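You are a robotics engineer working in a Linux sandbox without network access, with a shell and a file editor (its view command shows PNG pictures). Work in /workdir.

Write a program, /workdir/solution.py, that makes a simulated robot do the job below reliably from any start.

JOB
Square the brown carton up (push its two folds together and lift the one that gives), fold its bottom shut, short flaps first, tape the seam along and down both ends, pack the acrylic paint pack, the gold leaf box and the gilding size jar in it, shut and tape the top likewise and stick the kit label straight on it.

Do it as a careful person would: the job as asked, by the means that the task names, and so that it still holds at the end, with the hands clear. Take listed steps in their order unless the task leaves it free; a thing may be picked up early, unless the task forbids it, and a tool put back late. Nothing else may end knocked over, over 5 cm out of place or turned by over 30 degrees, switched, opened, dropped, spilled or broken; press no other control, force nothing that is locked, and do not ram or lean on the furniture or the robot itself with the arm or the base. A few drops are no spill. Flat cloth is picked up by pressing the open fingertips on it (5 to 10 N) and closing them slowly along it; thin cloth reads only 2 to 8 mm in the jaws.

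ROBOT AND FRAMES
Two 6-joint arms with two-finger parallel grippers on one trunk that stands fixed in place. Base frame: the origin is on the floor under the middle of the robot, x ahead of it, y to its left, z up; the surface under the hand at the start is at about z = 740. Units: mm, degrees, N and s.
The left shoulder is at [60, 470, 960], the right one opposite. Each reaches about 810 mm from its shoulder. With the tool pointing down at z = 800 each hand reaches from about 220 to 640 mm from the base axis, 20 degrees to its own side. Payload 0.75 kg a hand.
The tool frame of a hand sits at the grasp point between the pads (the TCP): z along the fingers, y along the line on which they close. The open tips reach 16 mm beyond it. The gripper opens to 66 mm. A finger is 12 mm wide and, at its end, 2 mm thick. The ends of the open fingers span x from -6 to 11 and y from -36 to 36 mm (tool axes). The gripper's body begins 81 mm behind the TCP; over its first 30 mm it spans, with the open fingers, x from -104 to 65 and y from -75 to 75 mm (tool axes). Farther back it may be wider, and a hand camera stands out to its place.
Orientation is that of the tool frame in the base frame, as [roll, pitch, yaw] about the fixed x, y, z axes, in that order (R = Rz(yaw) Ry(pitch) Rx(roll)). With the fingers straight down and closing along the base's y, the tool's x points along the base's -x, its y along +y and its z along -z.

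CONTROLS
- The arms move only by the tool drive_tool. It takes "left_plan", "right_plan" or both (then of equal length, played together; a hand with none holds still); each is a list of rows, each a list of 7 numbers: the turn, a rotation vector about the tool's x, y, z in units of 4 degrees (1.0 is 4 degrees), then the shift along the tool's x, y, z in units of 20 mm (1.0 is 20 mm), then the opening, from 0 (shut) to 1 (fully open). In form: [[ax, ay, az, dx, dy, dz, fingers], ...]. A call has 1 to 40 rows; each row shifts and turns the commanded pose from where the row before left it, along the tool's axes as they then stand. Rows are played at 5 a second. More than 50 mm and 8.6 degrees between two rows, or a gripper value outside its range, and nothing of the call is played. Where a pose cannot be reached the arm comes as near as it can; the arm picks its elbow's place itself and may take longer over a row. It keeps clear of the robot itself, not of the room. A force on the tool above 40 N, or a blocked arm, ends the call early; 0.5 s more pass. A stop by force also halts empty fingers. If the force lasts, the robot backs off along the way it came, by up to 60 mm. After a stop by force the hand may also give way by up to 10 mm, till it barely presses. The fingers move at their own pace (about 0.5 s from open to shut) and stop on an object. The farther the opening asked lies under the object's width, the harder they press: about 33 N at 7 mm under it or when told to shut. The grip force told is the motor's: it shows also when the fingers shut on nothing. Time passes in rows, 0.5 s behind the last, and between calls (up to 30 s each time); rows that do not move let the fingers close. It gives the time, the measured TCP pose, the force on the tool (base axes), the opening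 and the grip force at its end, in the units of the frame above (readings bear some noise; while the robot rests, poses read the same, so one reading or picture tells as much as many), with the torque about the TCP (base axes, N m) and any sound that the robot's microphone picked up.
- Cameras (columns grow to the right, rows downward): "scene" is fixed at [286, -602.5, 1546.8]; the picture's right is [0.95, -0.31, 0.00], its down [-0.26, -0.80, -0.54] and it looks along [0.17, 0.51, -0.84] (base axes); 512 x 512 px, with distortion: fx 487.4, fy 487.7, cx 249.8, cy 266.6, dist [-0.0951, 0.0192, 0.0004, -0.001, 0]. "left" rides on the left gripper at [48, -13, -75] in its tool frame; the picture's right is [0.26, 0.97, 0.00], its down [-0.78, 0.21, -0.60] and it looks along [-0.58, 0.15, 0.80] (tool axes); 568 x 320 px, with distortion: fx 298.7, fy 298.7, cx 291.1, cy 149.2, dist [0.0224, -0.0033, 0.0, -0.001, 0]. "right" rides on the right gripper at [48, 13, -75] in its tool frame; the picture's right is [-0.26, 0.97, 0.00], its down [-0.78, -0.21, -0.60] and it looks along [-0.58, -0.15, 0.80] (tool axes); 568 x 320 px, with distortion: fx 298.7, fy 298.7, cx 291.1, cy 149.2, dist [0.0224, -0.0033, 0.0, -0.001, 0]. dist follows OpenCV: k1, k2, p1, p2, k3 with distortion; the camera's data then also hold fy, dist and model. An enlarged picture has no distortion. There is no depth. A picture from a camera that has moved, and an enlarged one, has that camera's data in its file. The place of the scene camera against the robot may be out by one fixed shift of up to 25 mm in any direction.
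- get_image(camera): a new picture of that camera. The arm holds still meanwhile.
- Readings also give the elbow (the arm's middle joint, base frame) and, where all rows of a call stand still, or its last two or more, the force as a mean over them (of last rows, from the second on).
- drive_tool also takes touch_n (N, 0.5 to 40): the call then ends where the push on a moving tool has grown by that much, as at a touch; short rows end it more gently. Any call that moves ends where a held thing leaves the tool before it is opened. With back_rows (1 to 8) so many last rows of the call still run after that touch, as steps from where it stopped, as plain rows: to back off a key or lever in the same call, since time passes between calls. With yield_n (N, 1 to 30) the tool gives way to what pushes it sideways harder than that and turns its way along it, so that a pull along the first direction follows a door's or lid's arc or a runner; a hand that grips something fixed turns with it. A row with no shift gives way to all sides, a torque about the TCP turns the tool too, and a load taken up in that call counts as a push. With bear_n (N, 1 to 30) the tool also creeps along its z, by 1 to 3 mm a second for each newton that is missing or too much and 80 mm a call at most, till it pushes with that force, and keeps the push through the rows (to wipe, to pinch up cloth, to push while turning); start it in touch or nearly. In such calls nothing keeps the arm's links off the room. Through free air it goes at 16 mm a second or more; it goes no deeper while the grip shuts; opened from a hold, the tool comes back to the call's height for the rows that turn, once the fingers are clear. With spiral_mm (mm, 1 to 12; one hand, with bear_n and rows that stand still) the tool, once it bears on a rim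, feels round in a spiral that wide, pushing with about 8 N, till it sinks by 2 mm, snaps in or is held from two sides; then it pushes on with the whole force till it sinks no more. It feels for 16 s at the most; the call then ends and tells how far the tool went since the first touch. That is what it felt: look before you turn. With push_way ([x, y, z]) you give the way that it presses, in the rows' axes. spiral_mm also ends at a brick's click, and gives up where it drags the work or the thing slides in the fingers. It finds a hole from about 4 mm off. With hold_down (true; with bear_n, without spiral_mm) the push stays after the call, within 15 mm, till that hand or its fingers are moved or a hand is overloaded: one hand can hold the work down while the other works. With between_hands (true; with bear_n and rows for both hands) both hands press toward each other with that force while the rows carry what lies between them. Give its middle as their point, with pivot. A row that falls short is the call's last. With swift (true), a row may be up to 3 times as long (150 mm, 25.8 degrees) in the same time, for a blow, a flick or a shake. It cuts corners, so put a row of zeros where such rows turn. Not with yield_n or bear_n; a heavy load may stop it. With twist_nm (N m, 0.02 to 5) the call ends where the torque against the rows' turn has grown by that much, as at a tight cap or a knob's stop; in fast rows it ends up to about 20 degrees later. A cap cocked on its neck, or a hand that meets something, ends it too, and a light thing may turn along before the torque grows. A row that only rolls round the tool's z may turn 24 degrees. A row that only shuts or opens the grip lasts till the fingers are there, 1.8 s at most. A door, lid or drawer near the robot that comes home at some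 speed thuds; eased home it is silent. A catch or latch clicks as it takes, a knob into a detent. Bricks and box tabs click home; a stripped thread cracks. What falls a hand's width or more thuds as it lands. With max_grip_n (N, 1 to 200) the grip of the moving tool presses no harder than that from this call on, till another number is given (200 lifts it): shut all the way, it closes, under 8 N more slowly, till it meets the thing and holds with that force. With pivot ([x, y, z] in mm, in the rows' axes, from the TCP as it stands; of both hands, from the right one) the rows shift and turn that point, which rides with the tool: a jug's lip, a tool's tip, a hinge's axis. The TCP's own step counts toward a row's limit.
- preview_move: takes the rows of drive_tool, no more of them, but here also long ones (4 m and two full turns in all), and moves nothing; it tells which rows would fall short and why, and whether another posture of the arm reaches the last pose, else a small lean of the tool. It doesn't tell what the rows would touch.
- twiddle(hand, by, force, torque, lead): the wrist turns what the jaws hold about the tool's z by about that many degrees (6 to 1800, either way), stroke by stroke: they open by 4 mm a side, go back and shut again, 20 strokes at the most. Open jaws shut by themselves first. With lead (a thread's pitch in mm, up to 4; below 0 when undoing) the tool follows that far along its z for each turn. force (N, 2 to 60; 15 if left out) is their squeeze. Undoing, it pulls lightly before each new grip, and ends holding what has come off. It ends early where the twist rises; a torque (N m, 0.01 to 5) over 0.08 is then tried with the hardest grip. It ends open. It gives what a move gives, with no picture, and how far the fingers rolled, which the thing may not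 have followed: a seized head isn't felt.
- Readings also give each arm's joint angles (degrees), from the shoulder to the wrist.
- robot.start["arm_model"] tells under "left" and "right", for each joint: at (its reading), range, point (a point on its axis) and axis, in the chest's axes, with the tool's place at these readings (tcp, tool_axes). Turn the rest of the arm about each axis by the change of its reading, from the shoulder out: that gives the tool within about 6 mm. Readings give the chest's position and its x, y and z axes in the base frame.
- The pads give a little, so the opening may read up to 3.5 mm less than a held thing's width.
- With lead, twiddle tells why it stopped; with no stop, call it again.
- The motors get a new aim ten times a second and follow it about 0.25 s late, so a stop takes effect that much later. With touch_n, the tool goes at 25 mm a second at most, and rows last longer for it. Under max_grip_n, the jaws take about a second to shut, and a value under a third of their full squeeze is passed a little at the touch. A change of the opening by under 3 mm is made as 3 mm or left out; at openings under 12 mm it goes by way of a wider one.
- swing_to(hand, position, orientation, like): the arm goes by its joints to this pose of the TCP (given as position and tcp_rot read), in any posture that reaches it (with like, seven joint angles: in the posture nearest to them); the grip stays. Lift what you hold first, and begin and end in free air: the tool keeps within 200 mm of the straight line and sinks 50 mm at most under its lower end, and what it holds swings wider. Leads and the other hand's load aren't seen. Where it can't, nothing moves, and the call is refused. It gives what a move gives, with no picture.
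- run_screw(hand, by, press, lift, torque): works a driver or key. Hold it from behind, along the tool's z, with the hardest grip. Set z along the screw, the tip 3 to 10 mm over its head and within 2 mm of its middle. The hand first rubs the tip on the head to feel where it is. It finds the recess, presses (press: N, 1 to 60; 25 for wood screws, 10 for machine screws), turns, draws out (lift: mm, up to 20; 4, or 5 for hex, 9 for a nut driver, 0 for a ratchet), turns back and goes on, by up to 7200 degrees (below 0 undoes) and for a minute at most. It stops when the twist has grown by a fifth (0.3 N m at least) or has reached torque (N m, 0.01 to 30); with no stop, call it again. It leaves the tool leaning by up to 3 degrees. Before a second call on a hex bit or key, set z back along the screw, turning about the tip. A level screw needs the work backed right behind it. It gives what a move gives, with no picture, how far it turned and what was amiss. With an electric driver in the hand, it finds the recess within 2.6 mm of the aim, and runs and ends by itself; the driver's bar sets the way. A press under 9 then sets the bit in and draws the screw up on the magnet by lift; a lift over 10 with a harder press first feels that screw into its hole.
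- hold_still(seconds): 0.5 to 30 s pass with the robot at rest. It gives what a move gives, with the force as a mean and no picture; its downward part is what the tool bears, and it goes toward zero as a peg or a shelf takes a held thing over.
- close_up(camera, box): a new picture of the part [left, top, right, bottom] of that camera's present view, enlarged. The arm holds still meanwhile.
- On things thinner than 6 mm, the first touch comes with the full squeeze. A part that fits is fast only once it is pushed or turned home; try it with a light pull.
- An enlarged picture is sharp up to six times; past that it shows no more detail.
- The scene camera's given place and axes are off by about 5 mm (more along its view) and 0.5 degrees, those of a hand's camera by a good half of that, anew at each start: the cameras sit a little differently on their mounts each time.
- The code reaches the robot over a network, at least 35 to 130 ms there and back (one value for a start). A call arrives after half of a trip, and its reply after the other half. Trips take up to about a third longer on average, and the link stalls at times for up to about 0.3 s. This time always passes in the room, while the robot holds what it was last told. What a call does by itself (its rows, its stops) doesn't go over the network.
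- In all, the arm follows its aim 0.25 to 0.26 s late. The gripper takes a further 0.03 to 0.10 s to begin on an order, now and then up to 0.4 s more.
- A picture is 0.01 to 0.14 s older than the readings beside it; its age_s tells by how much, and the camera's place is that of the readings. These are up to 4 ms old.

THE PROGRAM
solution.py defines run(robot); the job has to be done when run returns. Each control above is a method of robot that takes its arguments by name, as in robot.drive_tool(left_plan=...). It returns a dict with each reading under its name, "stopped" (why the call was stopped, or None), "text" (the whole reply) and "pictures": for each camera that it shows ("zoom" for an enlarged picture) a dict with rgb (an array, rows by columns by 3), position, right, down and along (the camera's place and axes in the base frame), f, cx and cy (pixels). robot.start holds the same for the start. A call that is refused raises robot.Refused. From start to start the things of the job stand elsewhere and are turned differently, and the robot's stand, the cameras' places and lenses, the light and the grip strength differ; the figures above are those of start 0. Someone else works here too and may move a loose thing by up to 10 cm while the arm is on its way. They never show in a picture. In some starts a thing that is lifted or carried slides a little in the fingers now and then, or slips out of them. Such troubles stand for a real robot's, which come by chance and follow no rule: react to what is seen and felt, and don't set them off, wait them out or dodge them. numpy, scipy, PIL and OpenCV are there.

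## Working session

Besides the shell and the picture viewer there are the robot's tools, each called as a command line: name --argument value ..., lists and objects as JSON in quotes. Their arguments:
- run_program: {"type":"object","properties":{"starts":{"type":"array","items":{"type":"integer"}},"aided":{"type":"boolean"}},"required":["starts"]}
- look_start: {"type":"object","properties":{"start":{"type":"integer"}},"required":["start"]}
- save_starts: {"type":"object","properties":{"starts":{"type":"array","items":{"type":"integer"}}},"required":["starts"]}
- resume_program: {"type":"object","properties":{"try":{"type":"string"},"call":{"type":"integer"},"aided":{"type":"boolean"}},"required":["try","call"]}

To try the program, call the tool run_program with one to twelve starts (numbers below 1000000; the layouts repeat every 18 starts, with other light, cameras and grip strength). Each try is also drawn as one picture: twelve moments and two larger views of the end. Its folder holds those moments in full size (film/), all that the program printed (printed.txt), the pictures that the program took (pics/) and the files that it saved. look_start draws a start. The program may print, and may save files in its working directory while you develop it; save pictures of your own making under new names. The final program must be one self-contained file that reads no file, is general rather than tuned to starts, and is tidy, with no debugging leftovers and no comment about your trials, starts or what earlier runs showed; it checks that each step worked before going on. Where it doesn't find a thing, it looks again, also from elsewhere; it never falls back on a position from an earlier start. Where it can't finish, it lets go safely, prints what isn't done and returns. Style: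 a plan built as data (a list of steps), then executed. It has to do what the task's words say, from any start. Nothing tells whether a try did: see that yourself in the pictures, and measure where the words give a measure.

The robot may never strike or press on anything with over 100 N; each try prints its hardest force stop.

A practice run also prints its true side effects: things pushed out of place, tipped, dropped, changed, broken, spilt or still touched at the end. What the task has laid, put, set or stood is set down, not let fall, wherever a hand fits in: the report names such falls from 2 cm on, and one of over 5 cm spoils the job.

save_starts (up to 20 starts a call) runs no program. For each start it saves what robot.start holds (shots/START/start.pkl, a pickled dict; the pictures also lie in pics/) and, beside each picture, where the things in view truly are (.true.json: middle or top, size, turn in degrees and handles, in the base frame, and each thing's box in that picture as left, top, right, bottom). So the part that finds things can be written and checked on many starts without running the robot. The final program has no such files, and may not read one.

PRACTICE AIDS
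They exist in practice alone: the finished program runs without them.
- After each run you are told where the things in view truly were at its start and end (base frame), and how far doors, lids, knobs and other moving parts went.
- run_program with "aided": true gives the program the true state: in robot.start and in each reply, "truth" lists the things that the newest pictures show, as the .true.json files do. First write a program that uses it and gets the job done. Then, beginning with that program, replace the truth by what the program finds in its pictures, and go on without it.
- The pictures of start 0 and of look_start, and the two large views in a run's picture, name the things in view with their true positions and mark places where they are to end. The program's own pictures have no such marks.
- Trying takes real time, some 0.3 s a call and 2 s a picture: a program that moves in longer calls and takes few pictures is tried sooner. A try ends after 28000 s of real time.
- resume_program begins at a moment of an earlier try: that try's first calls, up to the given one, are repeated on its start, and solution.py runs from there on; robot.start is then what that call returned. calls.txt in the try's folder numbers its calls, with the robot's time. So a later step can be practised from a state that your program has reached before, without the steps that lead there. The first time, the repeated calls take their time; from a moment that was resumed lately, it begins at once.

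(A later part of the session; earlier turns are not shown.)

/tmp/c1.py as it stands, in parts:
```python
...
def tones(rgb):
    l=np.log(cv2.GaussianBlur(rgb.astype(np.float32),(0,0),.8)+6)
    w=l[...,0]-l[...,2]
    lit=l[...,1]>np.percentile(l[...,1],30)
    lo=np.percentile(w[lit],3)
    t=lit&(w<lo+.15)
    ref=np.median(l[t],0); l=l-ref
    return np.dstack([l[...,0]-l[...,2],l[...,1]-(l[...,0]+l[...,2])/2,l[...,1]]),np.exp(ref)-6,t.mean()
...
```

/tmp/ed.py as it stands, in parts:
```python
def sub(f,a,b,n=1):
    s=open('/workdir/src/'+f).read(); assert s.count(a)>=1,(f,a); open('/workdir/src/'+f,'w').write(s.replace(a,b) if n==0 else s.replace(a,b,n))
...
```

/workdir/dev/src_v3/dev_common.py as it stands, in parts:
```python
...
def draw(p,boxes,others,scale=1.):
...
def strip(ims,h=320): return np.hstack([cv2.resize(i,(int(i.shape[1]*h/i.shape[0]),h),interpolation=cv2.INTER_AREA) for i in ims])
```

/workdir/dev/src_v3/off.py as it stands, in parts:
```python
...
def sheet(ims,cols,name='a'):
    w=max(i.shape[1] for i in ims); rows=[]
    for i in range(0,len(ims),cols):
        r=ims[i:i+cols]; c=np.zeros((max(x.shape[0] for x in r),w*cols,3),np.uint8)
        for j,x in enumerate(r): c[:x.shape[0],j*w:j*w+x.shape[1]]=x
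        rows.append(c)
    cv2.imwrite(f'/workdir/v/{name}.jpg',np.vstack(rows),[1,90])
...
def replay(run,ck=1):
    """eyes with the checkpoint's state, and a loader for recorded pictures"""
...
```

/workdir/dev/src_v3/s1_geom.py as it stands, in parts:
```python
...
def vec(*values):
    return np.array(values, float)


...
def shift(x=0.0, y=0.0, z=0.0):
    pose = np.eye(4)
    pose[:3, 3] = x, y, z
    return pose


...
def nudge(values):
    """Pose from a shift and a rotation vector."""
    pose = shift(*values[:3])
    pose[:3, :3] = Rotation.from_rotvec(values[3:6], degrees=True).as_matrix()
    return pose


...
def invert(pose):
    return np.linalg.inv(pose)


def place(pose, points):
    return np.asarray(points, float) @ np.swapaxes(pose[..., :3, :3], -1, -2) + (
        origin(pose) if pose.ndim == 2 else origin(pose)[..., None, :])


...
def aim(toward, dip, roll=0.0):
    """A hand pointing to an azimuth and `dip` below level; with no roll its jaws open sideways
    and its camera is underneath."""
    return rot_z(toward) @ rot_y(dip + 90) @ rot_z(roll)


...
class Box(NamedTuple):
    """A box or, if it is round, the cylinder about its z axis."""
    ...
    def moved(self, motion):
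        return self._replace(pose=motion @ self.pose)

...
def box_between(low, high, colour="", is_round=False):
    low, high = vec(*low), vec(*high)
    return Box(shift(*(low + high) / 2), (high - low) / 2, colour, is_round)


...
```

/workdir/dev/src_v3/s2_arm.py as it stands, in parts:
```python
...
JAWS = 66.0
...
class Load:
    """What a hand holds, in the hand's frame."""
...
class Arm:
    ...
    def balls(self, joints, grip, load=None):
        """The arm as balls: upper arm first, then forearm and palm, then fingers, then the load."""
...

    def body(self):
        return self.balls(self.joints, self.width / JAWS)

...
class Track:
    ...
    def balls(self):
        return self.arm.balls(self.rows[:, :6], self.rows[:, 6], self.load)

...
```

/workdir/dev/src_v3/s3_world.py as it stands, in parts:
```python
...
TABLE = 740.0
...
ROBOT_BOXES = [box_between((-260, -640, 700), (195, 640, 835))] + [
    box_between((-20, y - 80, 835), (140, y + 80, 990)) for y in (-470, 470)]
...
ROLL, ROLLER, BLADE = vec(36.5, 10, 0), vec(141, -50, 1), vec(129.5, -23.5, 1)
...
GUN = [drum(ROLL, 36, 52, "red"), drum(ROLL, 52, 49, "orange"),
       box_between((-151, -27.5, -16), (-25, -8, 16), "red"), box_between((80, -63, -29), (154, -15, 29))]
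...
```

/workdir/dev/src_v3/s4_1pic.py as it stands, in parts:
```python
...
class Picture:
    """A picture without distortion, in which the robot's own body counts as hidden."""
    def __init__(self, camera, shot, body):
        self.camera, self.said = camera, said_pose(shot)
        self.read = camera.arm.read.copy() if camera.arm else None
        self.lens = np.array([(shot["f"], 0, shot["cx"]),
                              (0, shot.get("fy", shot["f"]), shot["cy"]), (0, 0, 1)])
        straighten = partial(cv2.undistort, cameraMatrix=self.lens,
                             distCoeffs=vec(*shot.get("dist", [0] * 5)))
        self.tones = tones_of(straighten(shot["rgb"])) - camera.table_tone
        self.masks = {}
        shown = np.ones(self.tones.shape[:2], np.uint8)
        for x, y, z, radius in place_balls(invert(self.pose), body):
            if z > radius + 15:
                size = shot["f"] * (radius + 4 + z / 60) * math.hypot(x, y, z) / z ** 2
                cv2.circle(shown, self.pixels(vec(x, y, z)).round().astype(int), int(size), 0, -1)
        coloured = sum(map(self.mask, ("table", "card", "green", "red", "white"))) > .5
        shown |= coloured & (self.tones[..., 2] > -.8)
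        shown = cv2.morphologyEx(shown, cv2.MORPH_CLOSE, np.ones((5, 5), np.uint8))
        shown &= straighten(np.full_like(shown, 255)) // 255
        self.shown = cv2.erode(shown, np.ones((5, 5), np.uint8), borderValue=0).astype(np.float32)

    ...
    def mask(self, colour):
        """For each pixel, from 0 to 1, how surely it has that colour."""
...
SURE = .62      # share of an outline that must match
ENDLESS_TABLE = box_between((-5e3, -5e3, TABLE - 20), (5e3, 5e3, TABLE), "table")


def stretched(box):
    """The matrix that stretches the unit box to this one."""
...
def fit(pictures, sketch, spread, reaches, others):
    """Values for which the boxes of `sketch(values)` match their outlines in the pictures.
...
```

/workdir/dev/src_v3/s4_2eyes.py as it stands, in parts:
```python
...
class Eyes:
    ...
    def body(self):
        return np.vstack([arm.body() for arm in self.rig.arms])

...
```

```bash
cd /workdir/src; cat /tmp/x3.py /tmp/e5.py; cat ../runs/092*/log.txt; ls ../runs/092*/ ; cat off.py; cat /tmp/ed.py; sed -n 1,193p s1_geom.py | grep -A3 "^def \|^class " | grep -v "^--" | cut -c1-130 | grep "^def\|^class\|\"\"\""
```

```text
def experiment(job):
    scene,gun=job.scene,job.scene.gun
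    scene.carton=Carton(shift(370,-145,TABLE+126.5)@rot_z(126),90,np.array([[90.]*4,[0]*4]))
    job.eyes.rest(job.left,vec(370,-145,800))
    def option(dip):
        grasp = gun_grasp(job.right, dip)
        handle = shift(*origin(grasp.pose))
        askew = (gun.pose @ handle @ rot_z(turn) @ invert(handle) for turn in (0, 6, -6, 12, -12))
        return Move((pick_track(grasp, askew, scene.room(gun), 100),), grasp=grasp)
    stroke=stroke_track(job,scene.carton)
    move = job.reach(gun, lambda: best_of(map(option, (GUN_DIP, 50, 46))), "take the tape gun", hands=1)
    job.pick_up(gun, move.grasp, move.tracks[0])
    def look(tag):
        p=job.eyes.snap(job.eyes.hands[job.right]); cv2.imwrite(f'snap_{NCALL[0]:04d}_{tag}_h.jpg',p.shot['rgb'][...,::-1])
        p=job.eyes.zoom(origin(job.right.pose),250); cv2.imwrite(f'snap_{NCALL[0]:04d}_{tag}_z.jpg',p.shot['rgb'][...,::-1])
    look('lift'); job.approach(stroke); job.play('seat',stroke); job.play('round',stroke); look('round')
    job.play('start',stroke); look('start')
    job.put_back()
def gun_state(rig,tag):
    r=rig.call('get_image',camera='scene')
    for t in r['truth']:
        if 'tape gun' in t['name']:
            top=top_of(JOB[0].scene.carton)@shift(z=CARD/2); f=lambda p: place(invert(top),place(GAUGE[0],p))
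            c,h=f(t['centre']),f(t['handles'][0]); s=azimuth((c-h)[[0,2]])-np.degrees(math.atan2(17.5,93))
            roller=c[[0,2]]+141*vec(cos(s),sin(s))-50*vec(sin(s),-cos(s))
            s2=azimuth((c-h)[[0,2]])+np.degrees(math.atan2(17.5,93)); roller=c[[0,2]]+141*vec(cos(s2),sin(s2))-50*vec(sin(s2),-cos(s2))
            log('       slant %.0f'%s2,'roller',roller,'across %.0f'%(c[1]+1.5*(c[1]-h[1])))
JOB=[]
_ji=Job.__init__
def ji(s,r): _ji(s,r); JOB.append(s)
Job.__init__=ji
def snap(rig,tag): gun_state(rig,tag)
     179 confirm False [101/118 d1.1 n1 p2] tape gun [ 467.7 -434.7] 27 err [-1.2  1. ] -0.7
     181 find None [98/117 d1.1 n2 p2] tape gun [ 467.7 -434.7] 27 err [-1.2  1. ] -0.7
     184 confirm True [104/120 d1.0 n1 p2] tape gun [ 468.1 -435. ] 27 err [-0.8  0.7] -0.7
     191 confirm True [100/124 d0.9 n1 p2] tape gun [ 468.1 -434.9] 28 err [-0.8  0.8] 0.1
   196 lift     r [ 445 -466  855] e[-2.2 -1.1 -2.2] r0.5 F[ -1  -1 -11] w21.8
   206 seat     r [ 369 -306 1066] e[ 1.9 -1.6 -2.6] r0.7 F[-6 -4 -8] w21.8
   207 round    r [ 493 -293 1054] e[ 2.7 -3.   1.6] r0.3 F[-9 -1 -6] w21.8
   211 start    r [ 397 -160 1096] e[  5.7  -6.5 -10.1] r3.6 F[-4 -7 -7] w21.8
   219 down     r [ 447 -465  759] e[-0.5  0.2  0.3] r0.5 F[-7  1  8] w21.8
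end 221 {'left': 0.2, 'right': 26.3} real 68
calls.txt
ck99.pkl
film
film.png
log.txt
look_0179_confirm.jpg
look_0181_find.jpg
look_0184_confirm.jpg
look_0191_confirm.jpg
p0000.pkl
p0180.pkl
p0181.pkl
p0182.pkl
p0183.pkl
p0185.pkl
p0186.pkl
p0192.pkl
p0193.pkl
p0197.pkl
p0198.pkl
p0208.pkl
p0209.pkl
p0212.pkl
p0213.pkl
pics
printed.txt
snap_0197_lift_h.jpg
snap_0198_lift_z.jpg
snap_0208_round_h.jpg
snap_0209_round_z.jpg
snap_0212_start_h.jpg
snap_0213_start_z.jpg
solution.py
start.pkl
"""offline vision helpers"""
import sys,glob,copy
for f in ['s1_geom.py','s2_arm.py','s3_world.py']+sorted(glob.glob('/workdir/src/s4_*.py'))+['dev_common.py']: exec(compile(open(f if f[0]=='/' else '/workdir/src/'+f).read(),f,'exec'))
class Fake:
    class Refused(Exception): pass
    def __init__(s,start): s.start=start
def load(run,calibrated=False):
    D=pickle.load(open(glob.glob(f'/workdir/runs/{run}*/rec.pkl')[0],'rb')); rig=Rig(Fake(D['start'])); E=Eyes(rig,Scene())
    cams={'scene':E.fixed,**{a.name:c for a,c in E.hands.items()}}; P=[]
    def setcal(v):
        rows=v[12:].reshape(5,6).copy(); E.fixed.error=rows[0]
        for i,(a,c) in enumerate(E.hands.items()): a.offsets,c.error=rows[1+i],rows[3+i]
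    for r in D['rec']:
        if r['tag'] not in('start','first','cal'): setcal(D['values'])
        c=cams[r['cam']]
        if c.arm: c.arm.read=r['read']
        p=Picture(c,r['shot'],r['body']); p.tag=r['tag']; p.shot=r['shot']; P.append(p)
    if not calibrated: setcal(D['values']*0)
    E.setcal=setcal
    return E,P,D
def sheet(ims,cols,name='a'):
    w=max(i.shape[1] for i in ims); rows=[]
    for i in range(0,len(ims),cols):
        r=ims[i:i+cols]; c=np.zeros((max(x.shape[0] for x in r),w*cols,3),np.uint8)
        for j,x in enumerate(r): c[:x.shape[0],j*w:j*w+x.shape[1]]=x
        rows.append(c)
    cv2.imwrite(f'/workdir/v/{name}.jpg',np.vstack(rows),[1,90])
def free_camera(p,boxes):
    """the picture's own camera correction against the boxes"""
    keep=p.camera.error.copy()
    def sk(v): p.camera.error=keep+v; return boxes
    r=fit([p],sk,vec(30,30,30,5,5,5),(25,14,8,5,3,3),ROBOT_BOXES); sk(r.values); pose=p.pose; p.camera.error=keep
    return pose,r
def dec(v):
    if isinstance(v,tuple) and v and isinstance(v[0],str) and v[0]=='@': return globals()[v[1]](**{k:dec(x) for k,x in v[2].items() if v[1]=='Box' or k in globals()[v[1]].__dataclass_fields__})
    if isinstance(v,list): return [dec(x) for x in v]
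    return v
def replay(run,ck=1):
    """eyes with the checkpoint's state, and a loader for recorded pictures"""
    d=f'/workdir/runs/{run}'; rig=Rig(Fake(pickle.load(open(d+'/start.pkl','rb')))); E=Eyes(rig,Scene()); S=pickle.load(open(f'{d}/ck{ck:02d}.pkl','rb'))
    for a in rig.arms: a.offsets=S['arms'][a.name]['offsets']
    for k,v in S['scene'].items(): setattr(E.scene,k,dec(v))
    cams={'scene':E.fixed,**{a.name:c for a,c in E.hands.items()}}
    for c,v in zip(cams.values(),S['cams']): c.error,c.mount,c.table_tone=v
    def pics(lo,hi):
        out=[]
        for f in sorted(glob.glob(d+'/p[0-9]*.pkl')):
            n=int(f[-8:-4])
            if lo<=n<=hi:
                r=pickle.load(open(f,'rb')); c=cams[r['cam']]
                if c.arm: c.arm.read=r['read']
                p=Picture(c,r['shot'],r['body']); p.shot=r['shot']; p.n=n; out.append(p)
        return out
    return E,pics,S
def sub(f,a,b,n=1):
    s=open('/workdir/src/'+f).read(); assert s.count(a)>=1,(f,a); open('/workdir/src/'+f,'w').write(s.replace(a,b) if n==0 else s.replace(a,b,n))
def between(f,a,b,new):
    s=open('/workdir/src/'+f).read(); i=s.index(a); j=s.index(b,i) if b else len(s); open('/workdir/src/'+f,'w').write(s[:i]+new+s[j:])
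class Trouble(Exception):
    """Something did not go as planned."""
class NoWay(Trouble):
    """An arm cannot get to where it is wanted."""
def require(condition, complaint):
def vec(*values):
def unit(v):
def wrap(degrees, period=360):
def sin(degrees):
def cos(degrees):
def azimuth(v):
def shift(x=0.0, y=0.0, z=0.0):
def spin(axis, degrees):
    """Turn about a coordinate axis; an array of angles gives an array of poses."""
def nudge(values):
    """Pose from a shift and a rotation vector."""
def turn_of(pose):
def origin(pose):
def heading(pose):
def invert(pose):
def place(pose, points):
def blend(first, last, shares):
    """Poses on the straight way from one pose to another."""
def aim(toward, dip, roll=0.0):
    """A hand pointing to an azimuth and `dip` below level; with no roll its jaws open sideways
    and its camera is underneath."""
def back(distance):
class Box(NamedTuple):
    """A box or, if it is round, the cylinder about its z axis."""
def box_between(low, high, colour="", is_round=False):
def drum(centre, radius, height, colour):
def gaps(balls, boxes, far=60.0):
    """Least gap between each set of balls (x, y, z, radius) and the boxes, up to `far`."""
def ball_gaps(first, second):
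    """Least gap between two sets of balls, row by row."""
def as_balls(points, radius=0.0):
def place_balls(pose, balls):
```

```bash
mkdir -p /workdir/v; cd /workdir/src; export OMP_NUM_THREADS=1 OPENBLAS_NUM_THREADS=1; cat > /tmp/g1.py <<'E'
import os; os.chdir('/workdir/src')
exec(open('off.py').read())
d=glob.glob('/workdir/runs/092*')[0].split('/')[-1]
E,pics,S=replay(d,99)
arm=E.rig.right
grip=shift(-40,-18,0)@aim(0,55,180)@shift(z=14)
ims=[]
for lo in (197,208,212):
    P=pics(lo,lo+1); arm.read=P[0].read
    def pose(v): return arm.pose@shift(z=-14)@nudge(v)@shift(z=14)@invert(grip)
    sk=lambda v:[b.moved(pose(v)) for b in GUN]
    others=[E.scene.table]+ROBOT_BOXES
    for name,PP in (('both',P),('hand',P[:1]),('scene',P[1:])):
        r=fit(PP,sk,vec(6,2,6,4,15,4),(40,25,16,9,5,3),others)
        print(lo,name,r.values,r.matched,r.shown,'roller off',place(pose(r.values),ROLLER)-place(pose(r.values*0),ROLLER))
        if name=='both': ims+= [draw(p,sk(r.values),others) for p in P]
sheet([strip(ims[i:i+2],400) for i in (0,2,4)],1)
E
python /tmp/g1.py
```

```text
197 both [  0.6   0.    1.7   0.1 -13.3  -0. ] 74 95 roller off [ -2.8  -1.1 -42.8]
197 hand [  0.4   0.    1.   -0.1 -14.1   0.6] 18 21 roller off [ -3.2  -3.6 -44.8]
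197 scene [ -1.    0.1   0.6  -0.2 -11.9   0. ] 56 73 roller off [ -3.4  -2.5 -38.2]
208 both [-1.8  0.1 -0.3 -0.3 -4.6  0.2] 13 71 roller off [11.8  9.9  2.4]
208 hand [0. 0. 0. 0. 0. 0.] 0 0 roller off [0. 0. 0.]
208 scene [-1.8  0.1 -0.3 -0.3 -4.6  0.2] 13 71 roller off [11.8  9.9  2.4]
212 both [ 1.8 -0.5  2.   0.8 -8.3 -1.7] 13 46 roller off [25.5  9.8 -2.3]
212 hand [0. 0. 0. 0. 0. 0.] 0 0 roller off [0. 0. 0.]
212 scene [ 1.8 -0.5  2.   0.8 -8.3 -1.7] 13 46 roller off [25.5  9.8 -2.3]
```

View /workdir/v/a.jpg

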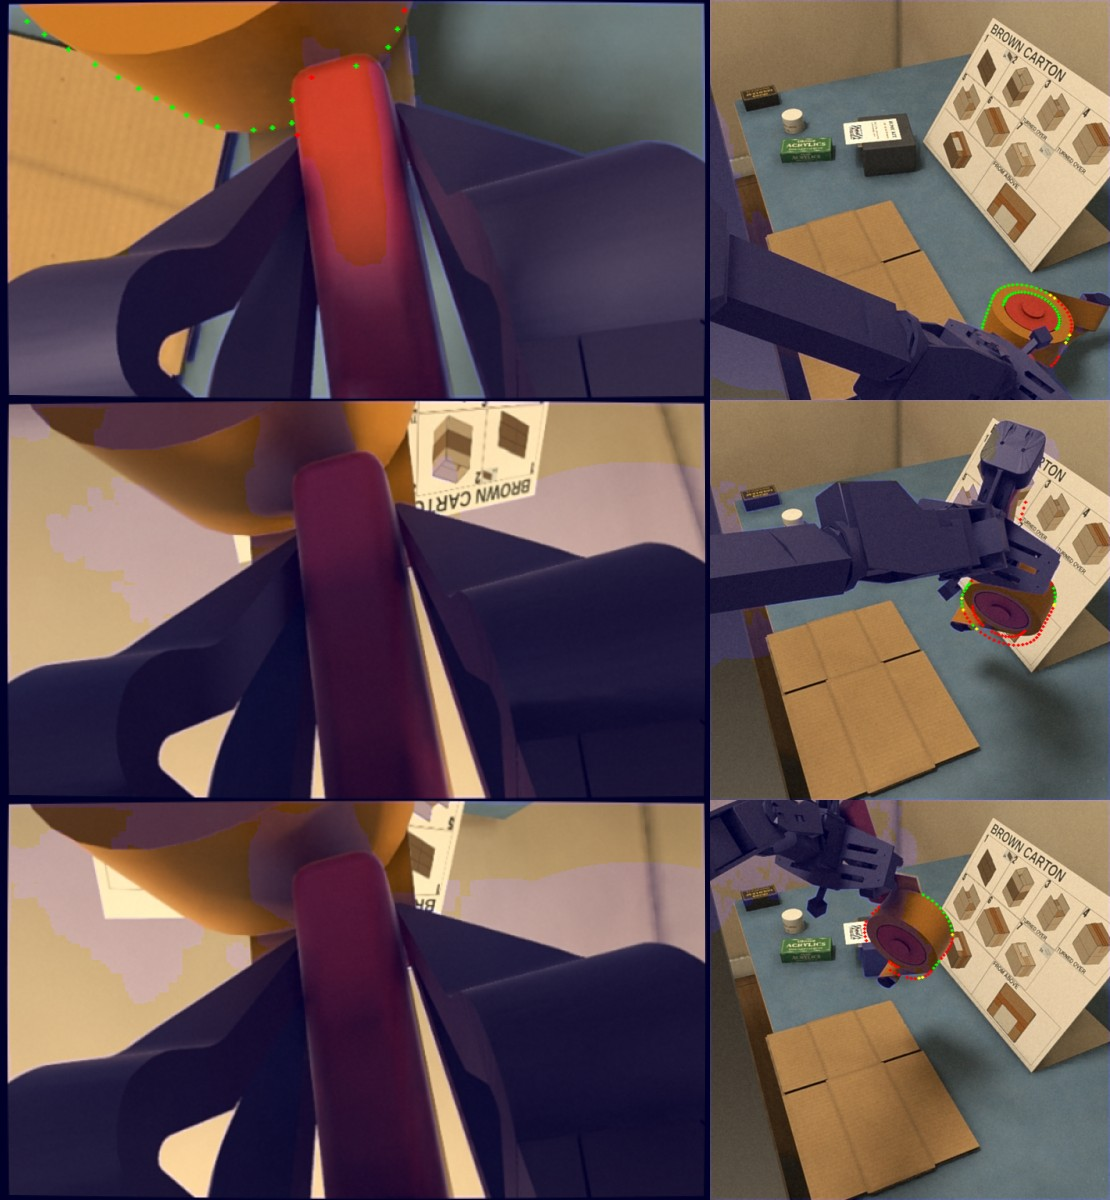

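```bash
cd /workdir/src; export OMP_NUM_THREADS=1 OPENBLAS_NUM_THREADS=1; cat > /tmp/p.py <<'E'
exec(open('/tmp/ed.py').read())
sub('s4_1pic.py','''        coloured = sum(map(self.mask, ("table", "card", "green", "red", "white"))) > .5
        shown |= coloured & (self.tones[..., 2] > -.8)
''','''        coloured = sum(map(self.mask, ("table", "card", "green", "white"))) > .5
        shown |= coloured & (self.tones[..., 2] > -.8) | (self.mask("red") + self.mask("orange") > .9)
''')
sub('s4_1pic.py','''ENDLESS_TABLE = box_between((-5e3, -5e3, TABLE - 20), (5e3, 5e3, TABLE), "table")
''','''ENDLESS_TABLE = box_between((-5e3, -5e3, TABLE - 20), (5e3, 5e3, TABLE), "table")
# The surround for a thing whose colours stand out against any background.
BACKDROP = [Box(shift(*side * axis), np.full(3, 15e3), "table") for axis in np.eye(3) for side in (2e4, -2e4)]
''')
sub('s4_2eyes.py','''        return np.vstack([arm.body() for arm in self.rig.arms])''','''        return np.vstack([arm.body(Load()) for arm in self.rig.arms])''')
sub('s2_arm.py','''    def body(self):
        return self.balls(self.joints, self.width / JAWS)''','''    def body(self, load=None):
        return self.balls(self.joints, self.width / JAWS, load)''')
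E
python /tmp/p.py
cat > /tmp/g1.py <<'E'
import os; os.chdir('/workdir/src')
exec(open('off.py').read())
d=glob.glob('/workdir/runs/092*')[0].split('/')[-1]
E,pics,S=replay(d,99)
arm=E.rig.right
_P=Picture.__init__
Picture.__init__=lambda s,c,shot,body:_P(s,c,shot,body[:2*len(arm.body())])
grip=shift(-40,-18,0)@aim(0,55,180)@shift(z=14)
ims=[]
for lo in (197,208,212):
    P=pics(lo,lo+1); arm.read=P[0].read
    def pose(v): return arm.pose@shift(z=-14)@nudge(v)@shift(z=14)@invert(grip)
    sk=lambda v:[b.moved(pose(v)) for b in GUN]
    others=BACKDROP
    for name,PP in (('both',P),('hand',P[:1]),('scene',P[1:])):
        r=fit(PP,sk,vec(8,2,8,4,15,4),(25,16,9,5,3,3),others)
        print(lo,name,r.values,r.matched,r.shown,'roller off',place(pose(r.values),ROLLER)-place(pose(r.values*0),ROLLER))
        if name=='both': ims+= [draw(p,sk(r.values),others) for p in P]
sheet([strip(ims[i:i+2],400) for i in (0,2,4)],1)
E
python /tmp/g1.py
```

```text
197 both [ -0.   -0.7   2.4   0.1 -13.    0.6] 88 113 roller off [ -2.7  -1.9 -42.7]
197 hand [ -0.4  -0.5   1.8   0.2 -13.6   1.3] 29 37 roller off [ -3.2  -4.  -44.7]
197 scene [ -1.2   0.1   0.9  -0.2 -11.7   0. ] 56 73 roller off [ -3.3  -2.4 -38. ]
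208 both [  2.3   0.4   2.6  -2.9 -16.6   1.2] 72 117 roller off [36.3 37.2  5.9]
208 hand [ 3.9 -0.7  1.4  0.3 -2.8  1.2] 16 34 roller off [ 5.6  6.5 -3.3]
208 scene [  0.9   0.5   2.1  -3.5 -15.6   0.8] 55 86 roller off [33.7 35.7  6.5]
212 both [  2.7  -0.7   4.5  -1.  -15.8   0.4] 94 139 roller off [40.8 31.1 -0.2]
212 hand [ 3.6 -0.5  2.2 -0.  -3.6  1.5] 19 36 roller off [ 7.8  8.9 -4.1]
212 scene [  7.1   0.2   1.    0.7 -19.7   0.9] 74 102 roller off [47.8 34.   1.6]
```

View /workdir/v/a.jpg

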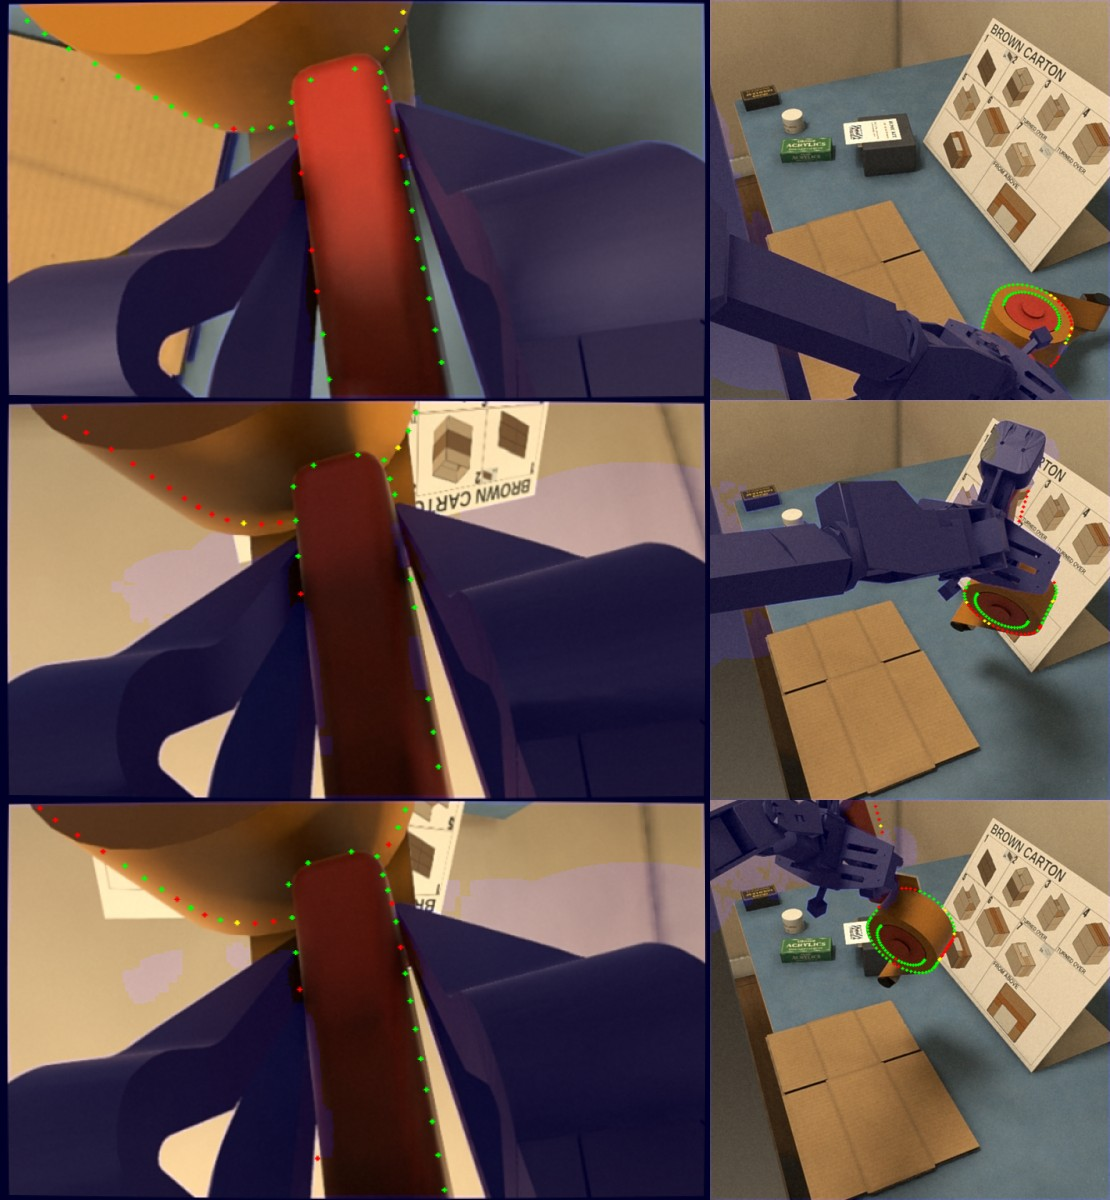

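```bash
cd /workdir/runs; cat /tmp/seg.sh; /tmp/seg.sh 088_start54 545 680 | cut -c1-210
```

```text
#!/bin/bash
# seg.sh RUN from-call to-call : compact log between two call numbers
awk -v a=$2 -v b=$3 '{ if ($1 ~ /^[0-9]+$/) n=$1; else if ($1=="==") { match($0,/call [0-9]+/); n=substr($0,RSTART+5,RLENGTH-5)+0 } if (n>=a && n<=b) print }' /workdir/runs/$1/log.txt | grep -v "heard: rip\|confirm True\|swing\| away ${X:+\\|$X}" | awk '/^             true/{ if (last ~ /find|confirm/) print; last=""; next } {last=$0; print}' | sed 's/  */ /g; s/\. / /g; s/\.\]/]/g' | cut -c1-${W:-165}
 554 confirm False [34/55 d4.8 n1 p3] ly [ 355.8 -100.9 818.5] x [ -1.5 100 -0 ] z [100 1.5 0 ] sh 89 fl [90 12]
 true ly [ 350.4 -101.5 822.4] x [ 1.7 -100 0.1] z [99.6 1.7 -8.2] sh 88 fl [90 18]
 558 find None [144/209 d1.0 n12 p3] ly [ 354.8 -101.1 818.5] x [ -2.5 100 -0 ] z [100 2.5 0 ] sh 90 fl [90 12]
 true ly [ 350.4 -101.5 822.4] x [ 1.7 -100 0.1] z [99.6 1.7 -8.2] sh 88 fl [90 18]
 582 take l [327 9 845] e[ 3 -0.5 2.3] r0.6 F[-5 11 5] w48.0 | r [ 328 -212 842] e[-1.7 1 -0.3] r0.4 F[-4 -8 4] w48.0
 584 move l [361 91 822] e[1.6 0.5 1.7] r0.7 F[-5 11 5] w48.0 | r [ 354 -128 822] e[-5.3 2.8 2.2] r1.1 F[ -6 -10 7] w48.0
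 588 find None [224/237 d0.8 n31 p3] up [341 -20.3 792.2] az 92.5 tilt 0 sh 92 fl [ 1 19 -10 1] [90 90 90 90]
 true up [340.5 -19.7 792.6] az 92.7 tilt 0 sh 92 fl [ 1 18 -11 -0] [90 90 90 90]
== 9 spread the long flaps (call 598, t 1522, real 2828)
 613 spread l [226 -27 871] e[8.5 1.6 2.5] r0.7 F[ 6 -2 7] w0.0 | r [461 -7 876] e[-3.5 5.5 7.5] r0.9 F[-12 -7 5] w0.0
 615 find None [190/201 d0.7 n1 p3] up [347.8 -22.9 792.2] az 96.7 tilt 0 sh 91 fl [-32 19 -37 2] [90 90 90 90]
 true up [348.3 -22.3 792.4] az 96.5 tilt 0 sh 92 fl [-32 18 -38 -0] [90 90 90 90]
== 10 spread the short flaps (call 618, t 1566, real 2862)
 629 confirm False [88/121 d1.0 n1 p3] up [347.2 -10.6 792.2] az 98.5 tilt 0 sh 94 fl [-33 19 -29 4] [90 90 90 90]
 true up [331.2 37.8 792.3] az 95.9 tilt 0 sh 92 fl [-32 70 -37 -37] [90 90 90 90]
 633 find None [112/121 d0.8 n5 p3] up [326.6 56.1 792.2] az 96.7 tilt 0 sh 92 fl [-30 20 -34 4] [90 90 90 90]
 true up [326 57.5 792.3] az 97.3 tilt 0 sh 92 fl [-32 39 -37 -18] [90 90 90 0]
 650 spread l [306 211 863] e[-1.3 2.4 -1.9] r0.6 F[ 1 -2 3] w0.0 | r [ 350 -100 862] e[ 4 -3.7 -2.4] r1.2 F[5 6 0] w0.0
 652 find None [159/176 d0.7 n18 p3] up [336.2 18.1 792.2] az 94.0 tilt 0 sh 92 fl [-31 40 -36 -19] [90 90 90 90]
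 true up [335.8 19.1 792.3] az 94.2 tilt 0 sh 92 fl [-32 39 -37 -19] [ 0 90 90 90]
!! Setback at 'spread the short flaps': it has not worked
 true up [336.6 19.7 792.3] az 94.1 tilt 0 sh 92 fl [-32 39 -37 -19] [90 90 90 90]
 658 find None [199/213 d0.6 n1 p3] up [336 18.3 792.2] az 94.2 tilt 0 sh 92 fl [-31 40 -36 -19] [90 90 90 90]
 true up [335.8 19.1 792.3] az 94.2 tilt 0 sh 92 fl [-32 39 -37 -19] [ 0 90 90 90]
 661 find None [202/216 d0.7 n1 p3] up [335.9 18.2 792.2] az 94.1 tilt 0 sh 91 fl [-31 40 -36 -19] [90 90 90 90]
 true up [335.8 19.1 792.3] az 94.2 tilt 0 sh 92 fl [-32 39 -37 -19] [ 0 90 90 90]
 664 find None [197/218 d0.7 n1 p3] up [335.9 18.3 792.2] az 94.1 tilt 0 sh 91 fl [-30 40 -36 -19] [90 90 90 90]
 true up [335.8 19.1 792.3] az 94.2 tilt 0 sh 92 fl [-32 39 -37 -19] [ 0 90 90 90]
== 10 spread the short flaps (call 667, t 1632, real 2928)
```

```bash
cd /workdir/runs; /tmp/seg.sh 088_start60 725 805 | cut -c1-210; grep -n "^==\|^!!" 088_start58/log.txt | cut -c1-150
```

```text
== 7 lay it on its side (call 725, t 1691, real 2583)
 739 take l [280 -66 895] e[-0.8 -0.3 0.3] r0.4 F[-5 10 2] w47.9 | r [ 409 -241 895] e[-2.9 4 0.7] r0.6 F[13 -4 -4] w46.4
 740 move l [377 8 842] e[-10.6 -2.7 -0 ] r2.7 F[-7 16 10] w47.1 | r [ 388 -211 846] e[-0.4 -0.4 3.2] r0.3 F[-5 -9 8] w46.7
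 742 find None [186/198 d1.0 n7 p3] ly [ 345.4 -105.7 818.5] x [-8.7 99.6 -0 ] z [99.6 8.7 0 ] sh 90 fl [90 6]
 true ly [ 345.9 -105.5 818.6] x [ 9.1 -99.6 0.1] z [99.6 9.1 -0 ] sh 90 fl [90 4]
== 8 stand it top up (call 750, t 1740, real 2628)
 766 take l [306 1 842] e[-1.6 -1.8 -0.1] r0.3 F[-5 11 3] w47.9 | r [ 326 -218 842] e[-0.7 0.9 -0.1] r0.3 F[-3 -8 2] w47.9
 768 move l [335 92 822] e[-5.9 -1.7 1.5] r0.6 F[-4 5 6] w47.5 | r [ 383 -121 820] e[-3.2 2.8 -0.2] r0.9 F[-5 -5 6] w47.9
 771 find None [237/251 d0.7 n49 p5] ly [415.7 -3 818.5] x [-20.2 97.9 0 ] z [-97.9 -20.2 -0 ] sh 91 fl [ 5 90]
 true ly [415.3 -2.7 818.6] x [ 20.5 -97.9 0.1] z [97.9 20.5 -0 ] sh 90 fl [90 4]
!! Setback at 'stand it top up': it has not worked
 true ly [415.4 -7.1 818.5] x [ 19.8 -98 0.1] z [98 19.8 -0.1] sh 90 fl [90 4]
 793 find None [337/347 d0.5 n3 p3] ly [415.4 -3.2 818.5] x [-20.3 97.9 0 ] z [-97.9 -20.3 -0 ] sh 90 fl [ 5 90]
 true ly [415.3 -2.8 818.4] x [ 20.5 -97.9 0.1] z [97.9 20.5 -0.2] sh 90 fl [90 4]
== 8 stand it top up (call 801, t 1874, real 2765)
1:== 0 find the things (call 0, t 0, real 1)
13:== 1 lay the flat carton ready (call 64, t 189, real 280)
34:== 2 square the carton up (call 142, t 329, real 439)
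46:!! Setback at 'square the carton up': cannot find the carton
52:!! Setback at 'lay the flat carton ready': cannot find the carton
58:!! Setback at 'lay the flat carton ready': cannot find the carton
64:!! Setback at 'lay the flat carton ready': cannot find the carton
72:== 2 square the carton up (call 329, t 976, real 2335)
89:== 3 stand it bottom up (call 387, t 1098, real 2436)
98:== 4 fold the short bottom flaps (call 415, t 1163, real 2497)
106:== 5 fold the long bottom flaps (call 440, t 1223, real 2559)
118:== 6 tape the bottom (call 478, t 1302, real 2637)
141:== 7 lay it on its side (call 543, t 1451, real 2816)
151:== 8 stand it top up (call 569, t 1498, real 2857)
160:== 9 spread the long flaps (call 598, t 1570, real 2916)
168:== 10 spread the short flaps (call 619, t 1613, real 2949)
176:== 11 pack the acrylic paint pack (call 643, t 1656, real 2991)
189:== 12 pack the gold leaf box (call 776, t 1877, real 3188)
196:== 13 pack the gilding size jar (call 804, t 1938, real 3238)
203:== 14 draw it over for taping (call 829, t 1992, real 3280)
212:== 15 fold the short top flaps (call 855, t 2059, real 3349)
220:== 16 fold the long top flaps (call 875, t 2114, real 3401)
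232:== 17 tape the top (call 915, t 2210, real 3510)
252:!! Setback at 'tape the top': a move was stopped: stopped in row 5 (right hand): the force on the tool passed its limit at 40 N (the readings are 
263:== 17 tape the top (call 982, t 2340, real 3689)
```

```bash
cd /workdir/runs; /tmp/seg.sh 088_start58 643 776 | cut -c1-170; /tmp/seg.sh 088_start54 505 553| cut -c1-170; cd ../src; cat dry.py; export OMP_NUM_THREADS=1 OPENBLAS_NUM_THREADS=1; cat /tmp/dall.sh
```

```text
== 11 pack the acrylic paint pack (call 643, t 1656, real 2991)
 645 confirm False [37/37 d1.9 n1 p2] acrylic paint pack [569 414.7] 0 err [3.5 0.8] -0.4
 647 find None [72/87 d1.0 n37 p15] acrylic paint pack [568.6 413.6] 1 err [ 3.2 -0.4] 0.3
 680 confirm False [42/42 d1.4 n1 p2] acrylic paint pack [568.6 413.6] 1 err [ 3.2 -0.4] 0.3
 682 find None [61/85 d1.1 n27 p15] acrylic paint pack [568.5 413.9] 1 err [ 3 -0] 0.1
 715 confirm False [41/41 d1.4 n1 p2] acrylic paint pack [568.5 413.9] 1 err [ 3 -0] 0.1
 717 find None [68/91 d1.1 n27 p15] acrylic paint pack [568.6 413.5] 1 err [ 3.1 -0.5] -0.0
 762 lift l [588 414 834] e[-0.4 0.1 0.3] r0.4 F[ 1 0 -6] w51.2
 767 down l [316 13 767] e[-0 -1.4 1 ] r0.5 F[ 0 -1 2] w51.2
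 769 find None [233/254 d0.7 n19 p3] up [343.5 -20.2 792.2] az 102.9 tilt 0 sh 91 fl [-35 -33 -36 -36] [90 90 90 90]
 true up [343.9 -19.5 792.4] az 103.4 tilt 0 sh 90 fl [-34 -34 -35 -38] [90 90 90 90]
== 12 pack the gold leaf box (call 776, t 1877, real 3188)
 506 find None [182/191 d0.9 n1 p2] up [ 370 -130.3 866.5] az 123.2 tilt 0 sh 89 fl [90 90 90 90] [-12 0 2 -1]
 true up [ 371.4 -129.4 865.7] az 123.7 tilt 1 sh 88 fl [90 90 90 90] [-14 18 0 0]
 513 find None [294/339 d0.8 n14 p3] up [ 370.8 -130.8 866.5] az 123.1 tilt 0 sh 89 fl [90 90 90 90] [-12 0 1 0]
 true up [ 371.4 -129.4 865.8] az 123.7 tilt 1 sh 88 fl [90 90 90 90] [ 0 18 1 -0]
== 7 lay it on its side (call 516, t 1340, real 2663)
 530 take l [292 -51 895] e[ 1.6 -0 0.1] r0.3 F[-5 10 3] w48.0 | r [ 411 -236 895] e[-0.5 0.9 0.7] r0.3 F[13 -4 -6] w48.0
 531 move l [385 11 846] e[2.4 0 3.9] r0.9 F[-5 11 8] w48.4 | r [ 381 -211 845] e[-2.2 0 2 ] r0.8 F[-6 -6 9] w47.2
 534 find None [160/233 d0.8 n12 p3] ly [ 355.8 -100.9 818.5] x [ -1.5 100 -0 ] z [100 1.5 0 ] sh 89 fl [90 12]
 true ly [ 350.4 -101.5 822.4] x [ 1.7 -100 0.1] z [99.6 1.7 -8.2] sh 88 fl [90 18]
== 8 stand it top up (call 542, t 1391, real 2715)
"""planning dry run: python dry.py layouts [-v]"""
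import sys
for f in('s1_geom','s2_arm','s3_world','s4_1pic','s4_2eyes','s5_steps','s6_main','dev_common'): exec(compile(open(f'/workdir/src/{f}.py').read(),f,'exec'))
V='-v' in sys.argv; THR=12 if V else 5.5
class Fake:
    class Refused(Exception): pass
    def __init__(s,n): s.start=pickle.load(open(f'/workdir/shots/{n}/start.pkl','rb'))
ROWS=[0]; NEAR_ARMS=[99,'']; STEP=['']
def drive(self,rows,**o):
    n=len(next(iter(rows.values()))); ROWS[0]+=n+3
    B=[a.balls(rows[a][:,:6],rows[a][:,6]) if a in rows else a.body()[None] for a in self.arms]
    g=ball_gaps(*B).min()
    if g<NEAR_ARMS[0]: NEAR_ARMS[:]=g,STEP[0]+'/'+LEG[0]
    for a,r in rows.items():
        if np.abs(r[0,:6]-a.row[:6]).max()>36: print('   !! jump',STEP[0],a.name,a.row[:6],r[0,:6])
        a.row=r[-1].copy(); a.read=a.row[:6].copy(); a.width=max(a.row[6]*JAWS,0)
        if a.row[6]==0: a.width=3
tape_shows=lambda *a:True
LEG=['']; _pl=Rig.play
def _play(s,*l,**o): LEG[0]=l[0].name+l[0].arm.name[0]; _pl(s,*l,**o); LEG[0]+='+'
Rig.play=_play
Grasp.holds=True; Rig.drive=drive; Rig.wait=lambda s,t:None
for k in('find','confirm'): setattr(Eyes,k,lambda s,*a,**k:True)
_T=Track.__init__
def _init(s,arm,legs,room,*a,**k): s.room=room; _T(s,arm,legs,room,*a,**k)
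Track.__init__=_init
def why(t):
    if t.rows is None: return t.arm.name[0]+':reach'
    Q=t.rows[:,:6]; js=joint_spare(Q)
    leg=lambda i:next(n for n,sp in t.spans.items() if i<sp[-1].stop)
    if js<=t.spare+.01:
        m=np.minimum(Q-JOINT_LOW-3,JOINT_HIGH-Q-3); m[:,2]=Q[:,2]-22; m[1:]=np.minimum(m[1:],35-np.abs(np.diff(Q,axis=0))); i,j=np.unravel_index(m.argmin(),m.shape)
        return f'{t.arm.name[0]}:q{j+1}={Q[i,j]:.0f}@{leg(i)}'
    B=t.balls(); i=t.room.gaps(B).argmin(); b=B[i,FIRST_FOREARM_BALL:]; D=np.array([x.distance(b[:,:3])-b[:,3] for x in t.room.boxes]); k,j=np.unravel_index(D.argmin(),D.shape)
    if D.min()-3>t.spare+.01: return f'{t.arm.name[0]}:table@{leg(i)}'
    return f'{t.arm.name[0]}:box{origin(t.room.boxes[k].pose).round().astype(int)}ball{j}@{leg(i)}'
_f=feasible; LOG=[]
def feasible(o,what):
    if o is not None and (V or o.spare<THR):
        m=f'{STEP[0][:11]}/{what[:6]}: {o.spare:.0f}'+''.join(' '+why(t) for t in getattr(o,'tracks',[o]) if t.spare<THR)+(f' lim {o.limit:.0f}' if getattr(o,'limit',99)<THR else '')
        if m not in LOG and not (m.startswith('pack') and o.spare>2.5 and not V): LOG.append(m)
    return _f(o,what)
_sa=set_aside
def set_aside(job,items,moves): LOG.append('ASIDE@'+STEP[0][:9]); _sa(job,items,moves)
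def make(n):
    job=Job(Fake(n)); Eyes.survey=lambda s:fill_scene(s.scene,n); return job
def dry(n,upto=99):
    job=make(n); t0=time.time(); ROWS[0]=0; NEAR_ARMS[:]=99,''; LOG.clear(); places=[]
    for st in PLAN[:upto]:
        STEP[0]=st.name; t=time.time()
        try: st.do(job); require(st.check(job),'check')
        except Trouble as e: print(n,'FAIL',st.name,e,LOG); return job
        c=job.scene.carton
        if 'ready' in st.name: places.append((*origin(c.base if c.shear<45 else c.pose)[:2].round().astype(int).tolist(),round(heading(c.pose))))
        if V: print(f'{st.name:30s} {time.time()-t:.1f}s',show(c),LOG); LOG.clear()
    print(n,f'ok {time.time()-t0:.0f}s sim {ROWS[0]/5:.0f}s arms {NEAR_ARMS[0]:.0f} ({NEAR_ARMS[1]})',places,LOG); return job
if __name__=='__main__' and len(sys.argv)>1:
    for n in (range(18) if sys.argv[1]=='all' else map(int,sys.argv[1].split(','))): dry(n)
cd /workdir/src; export OMP_NUM_THREADS=1 OPENBLAS_NUM_THREADS=1
(timeout ${T:-560} python -u dry.py ${1:-0,1,2,3,4,5,6,7,8} > /tmp/d1.txt 2>&1 &  timeout ${T:-560} python -u dry.py ${2:-9,10,11,12,13,14,15,16,17} > /tmp/d2.txt 2>&1; wait); cat /tmp/d1.txt /tmp/d2.txt
```

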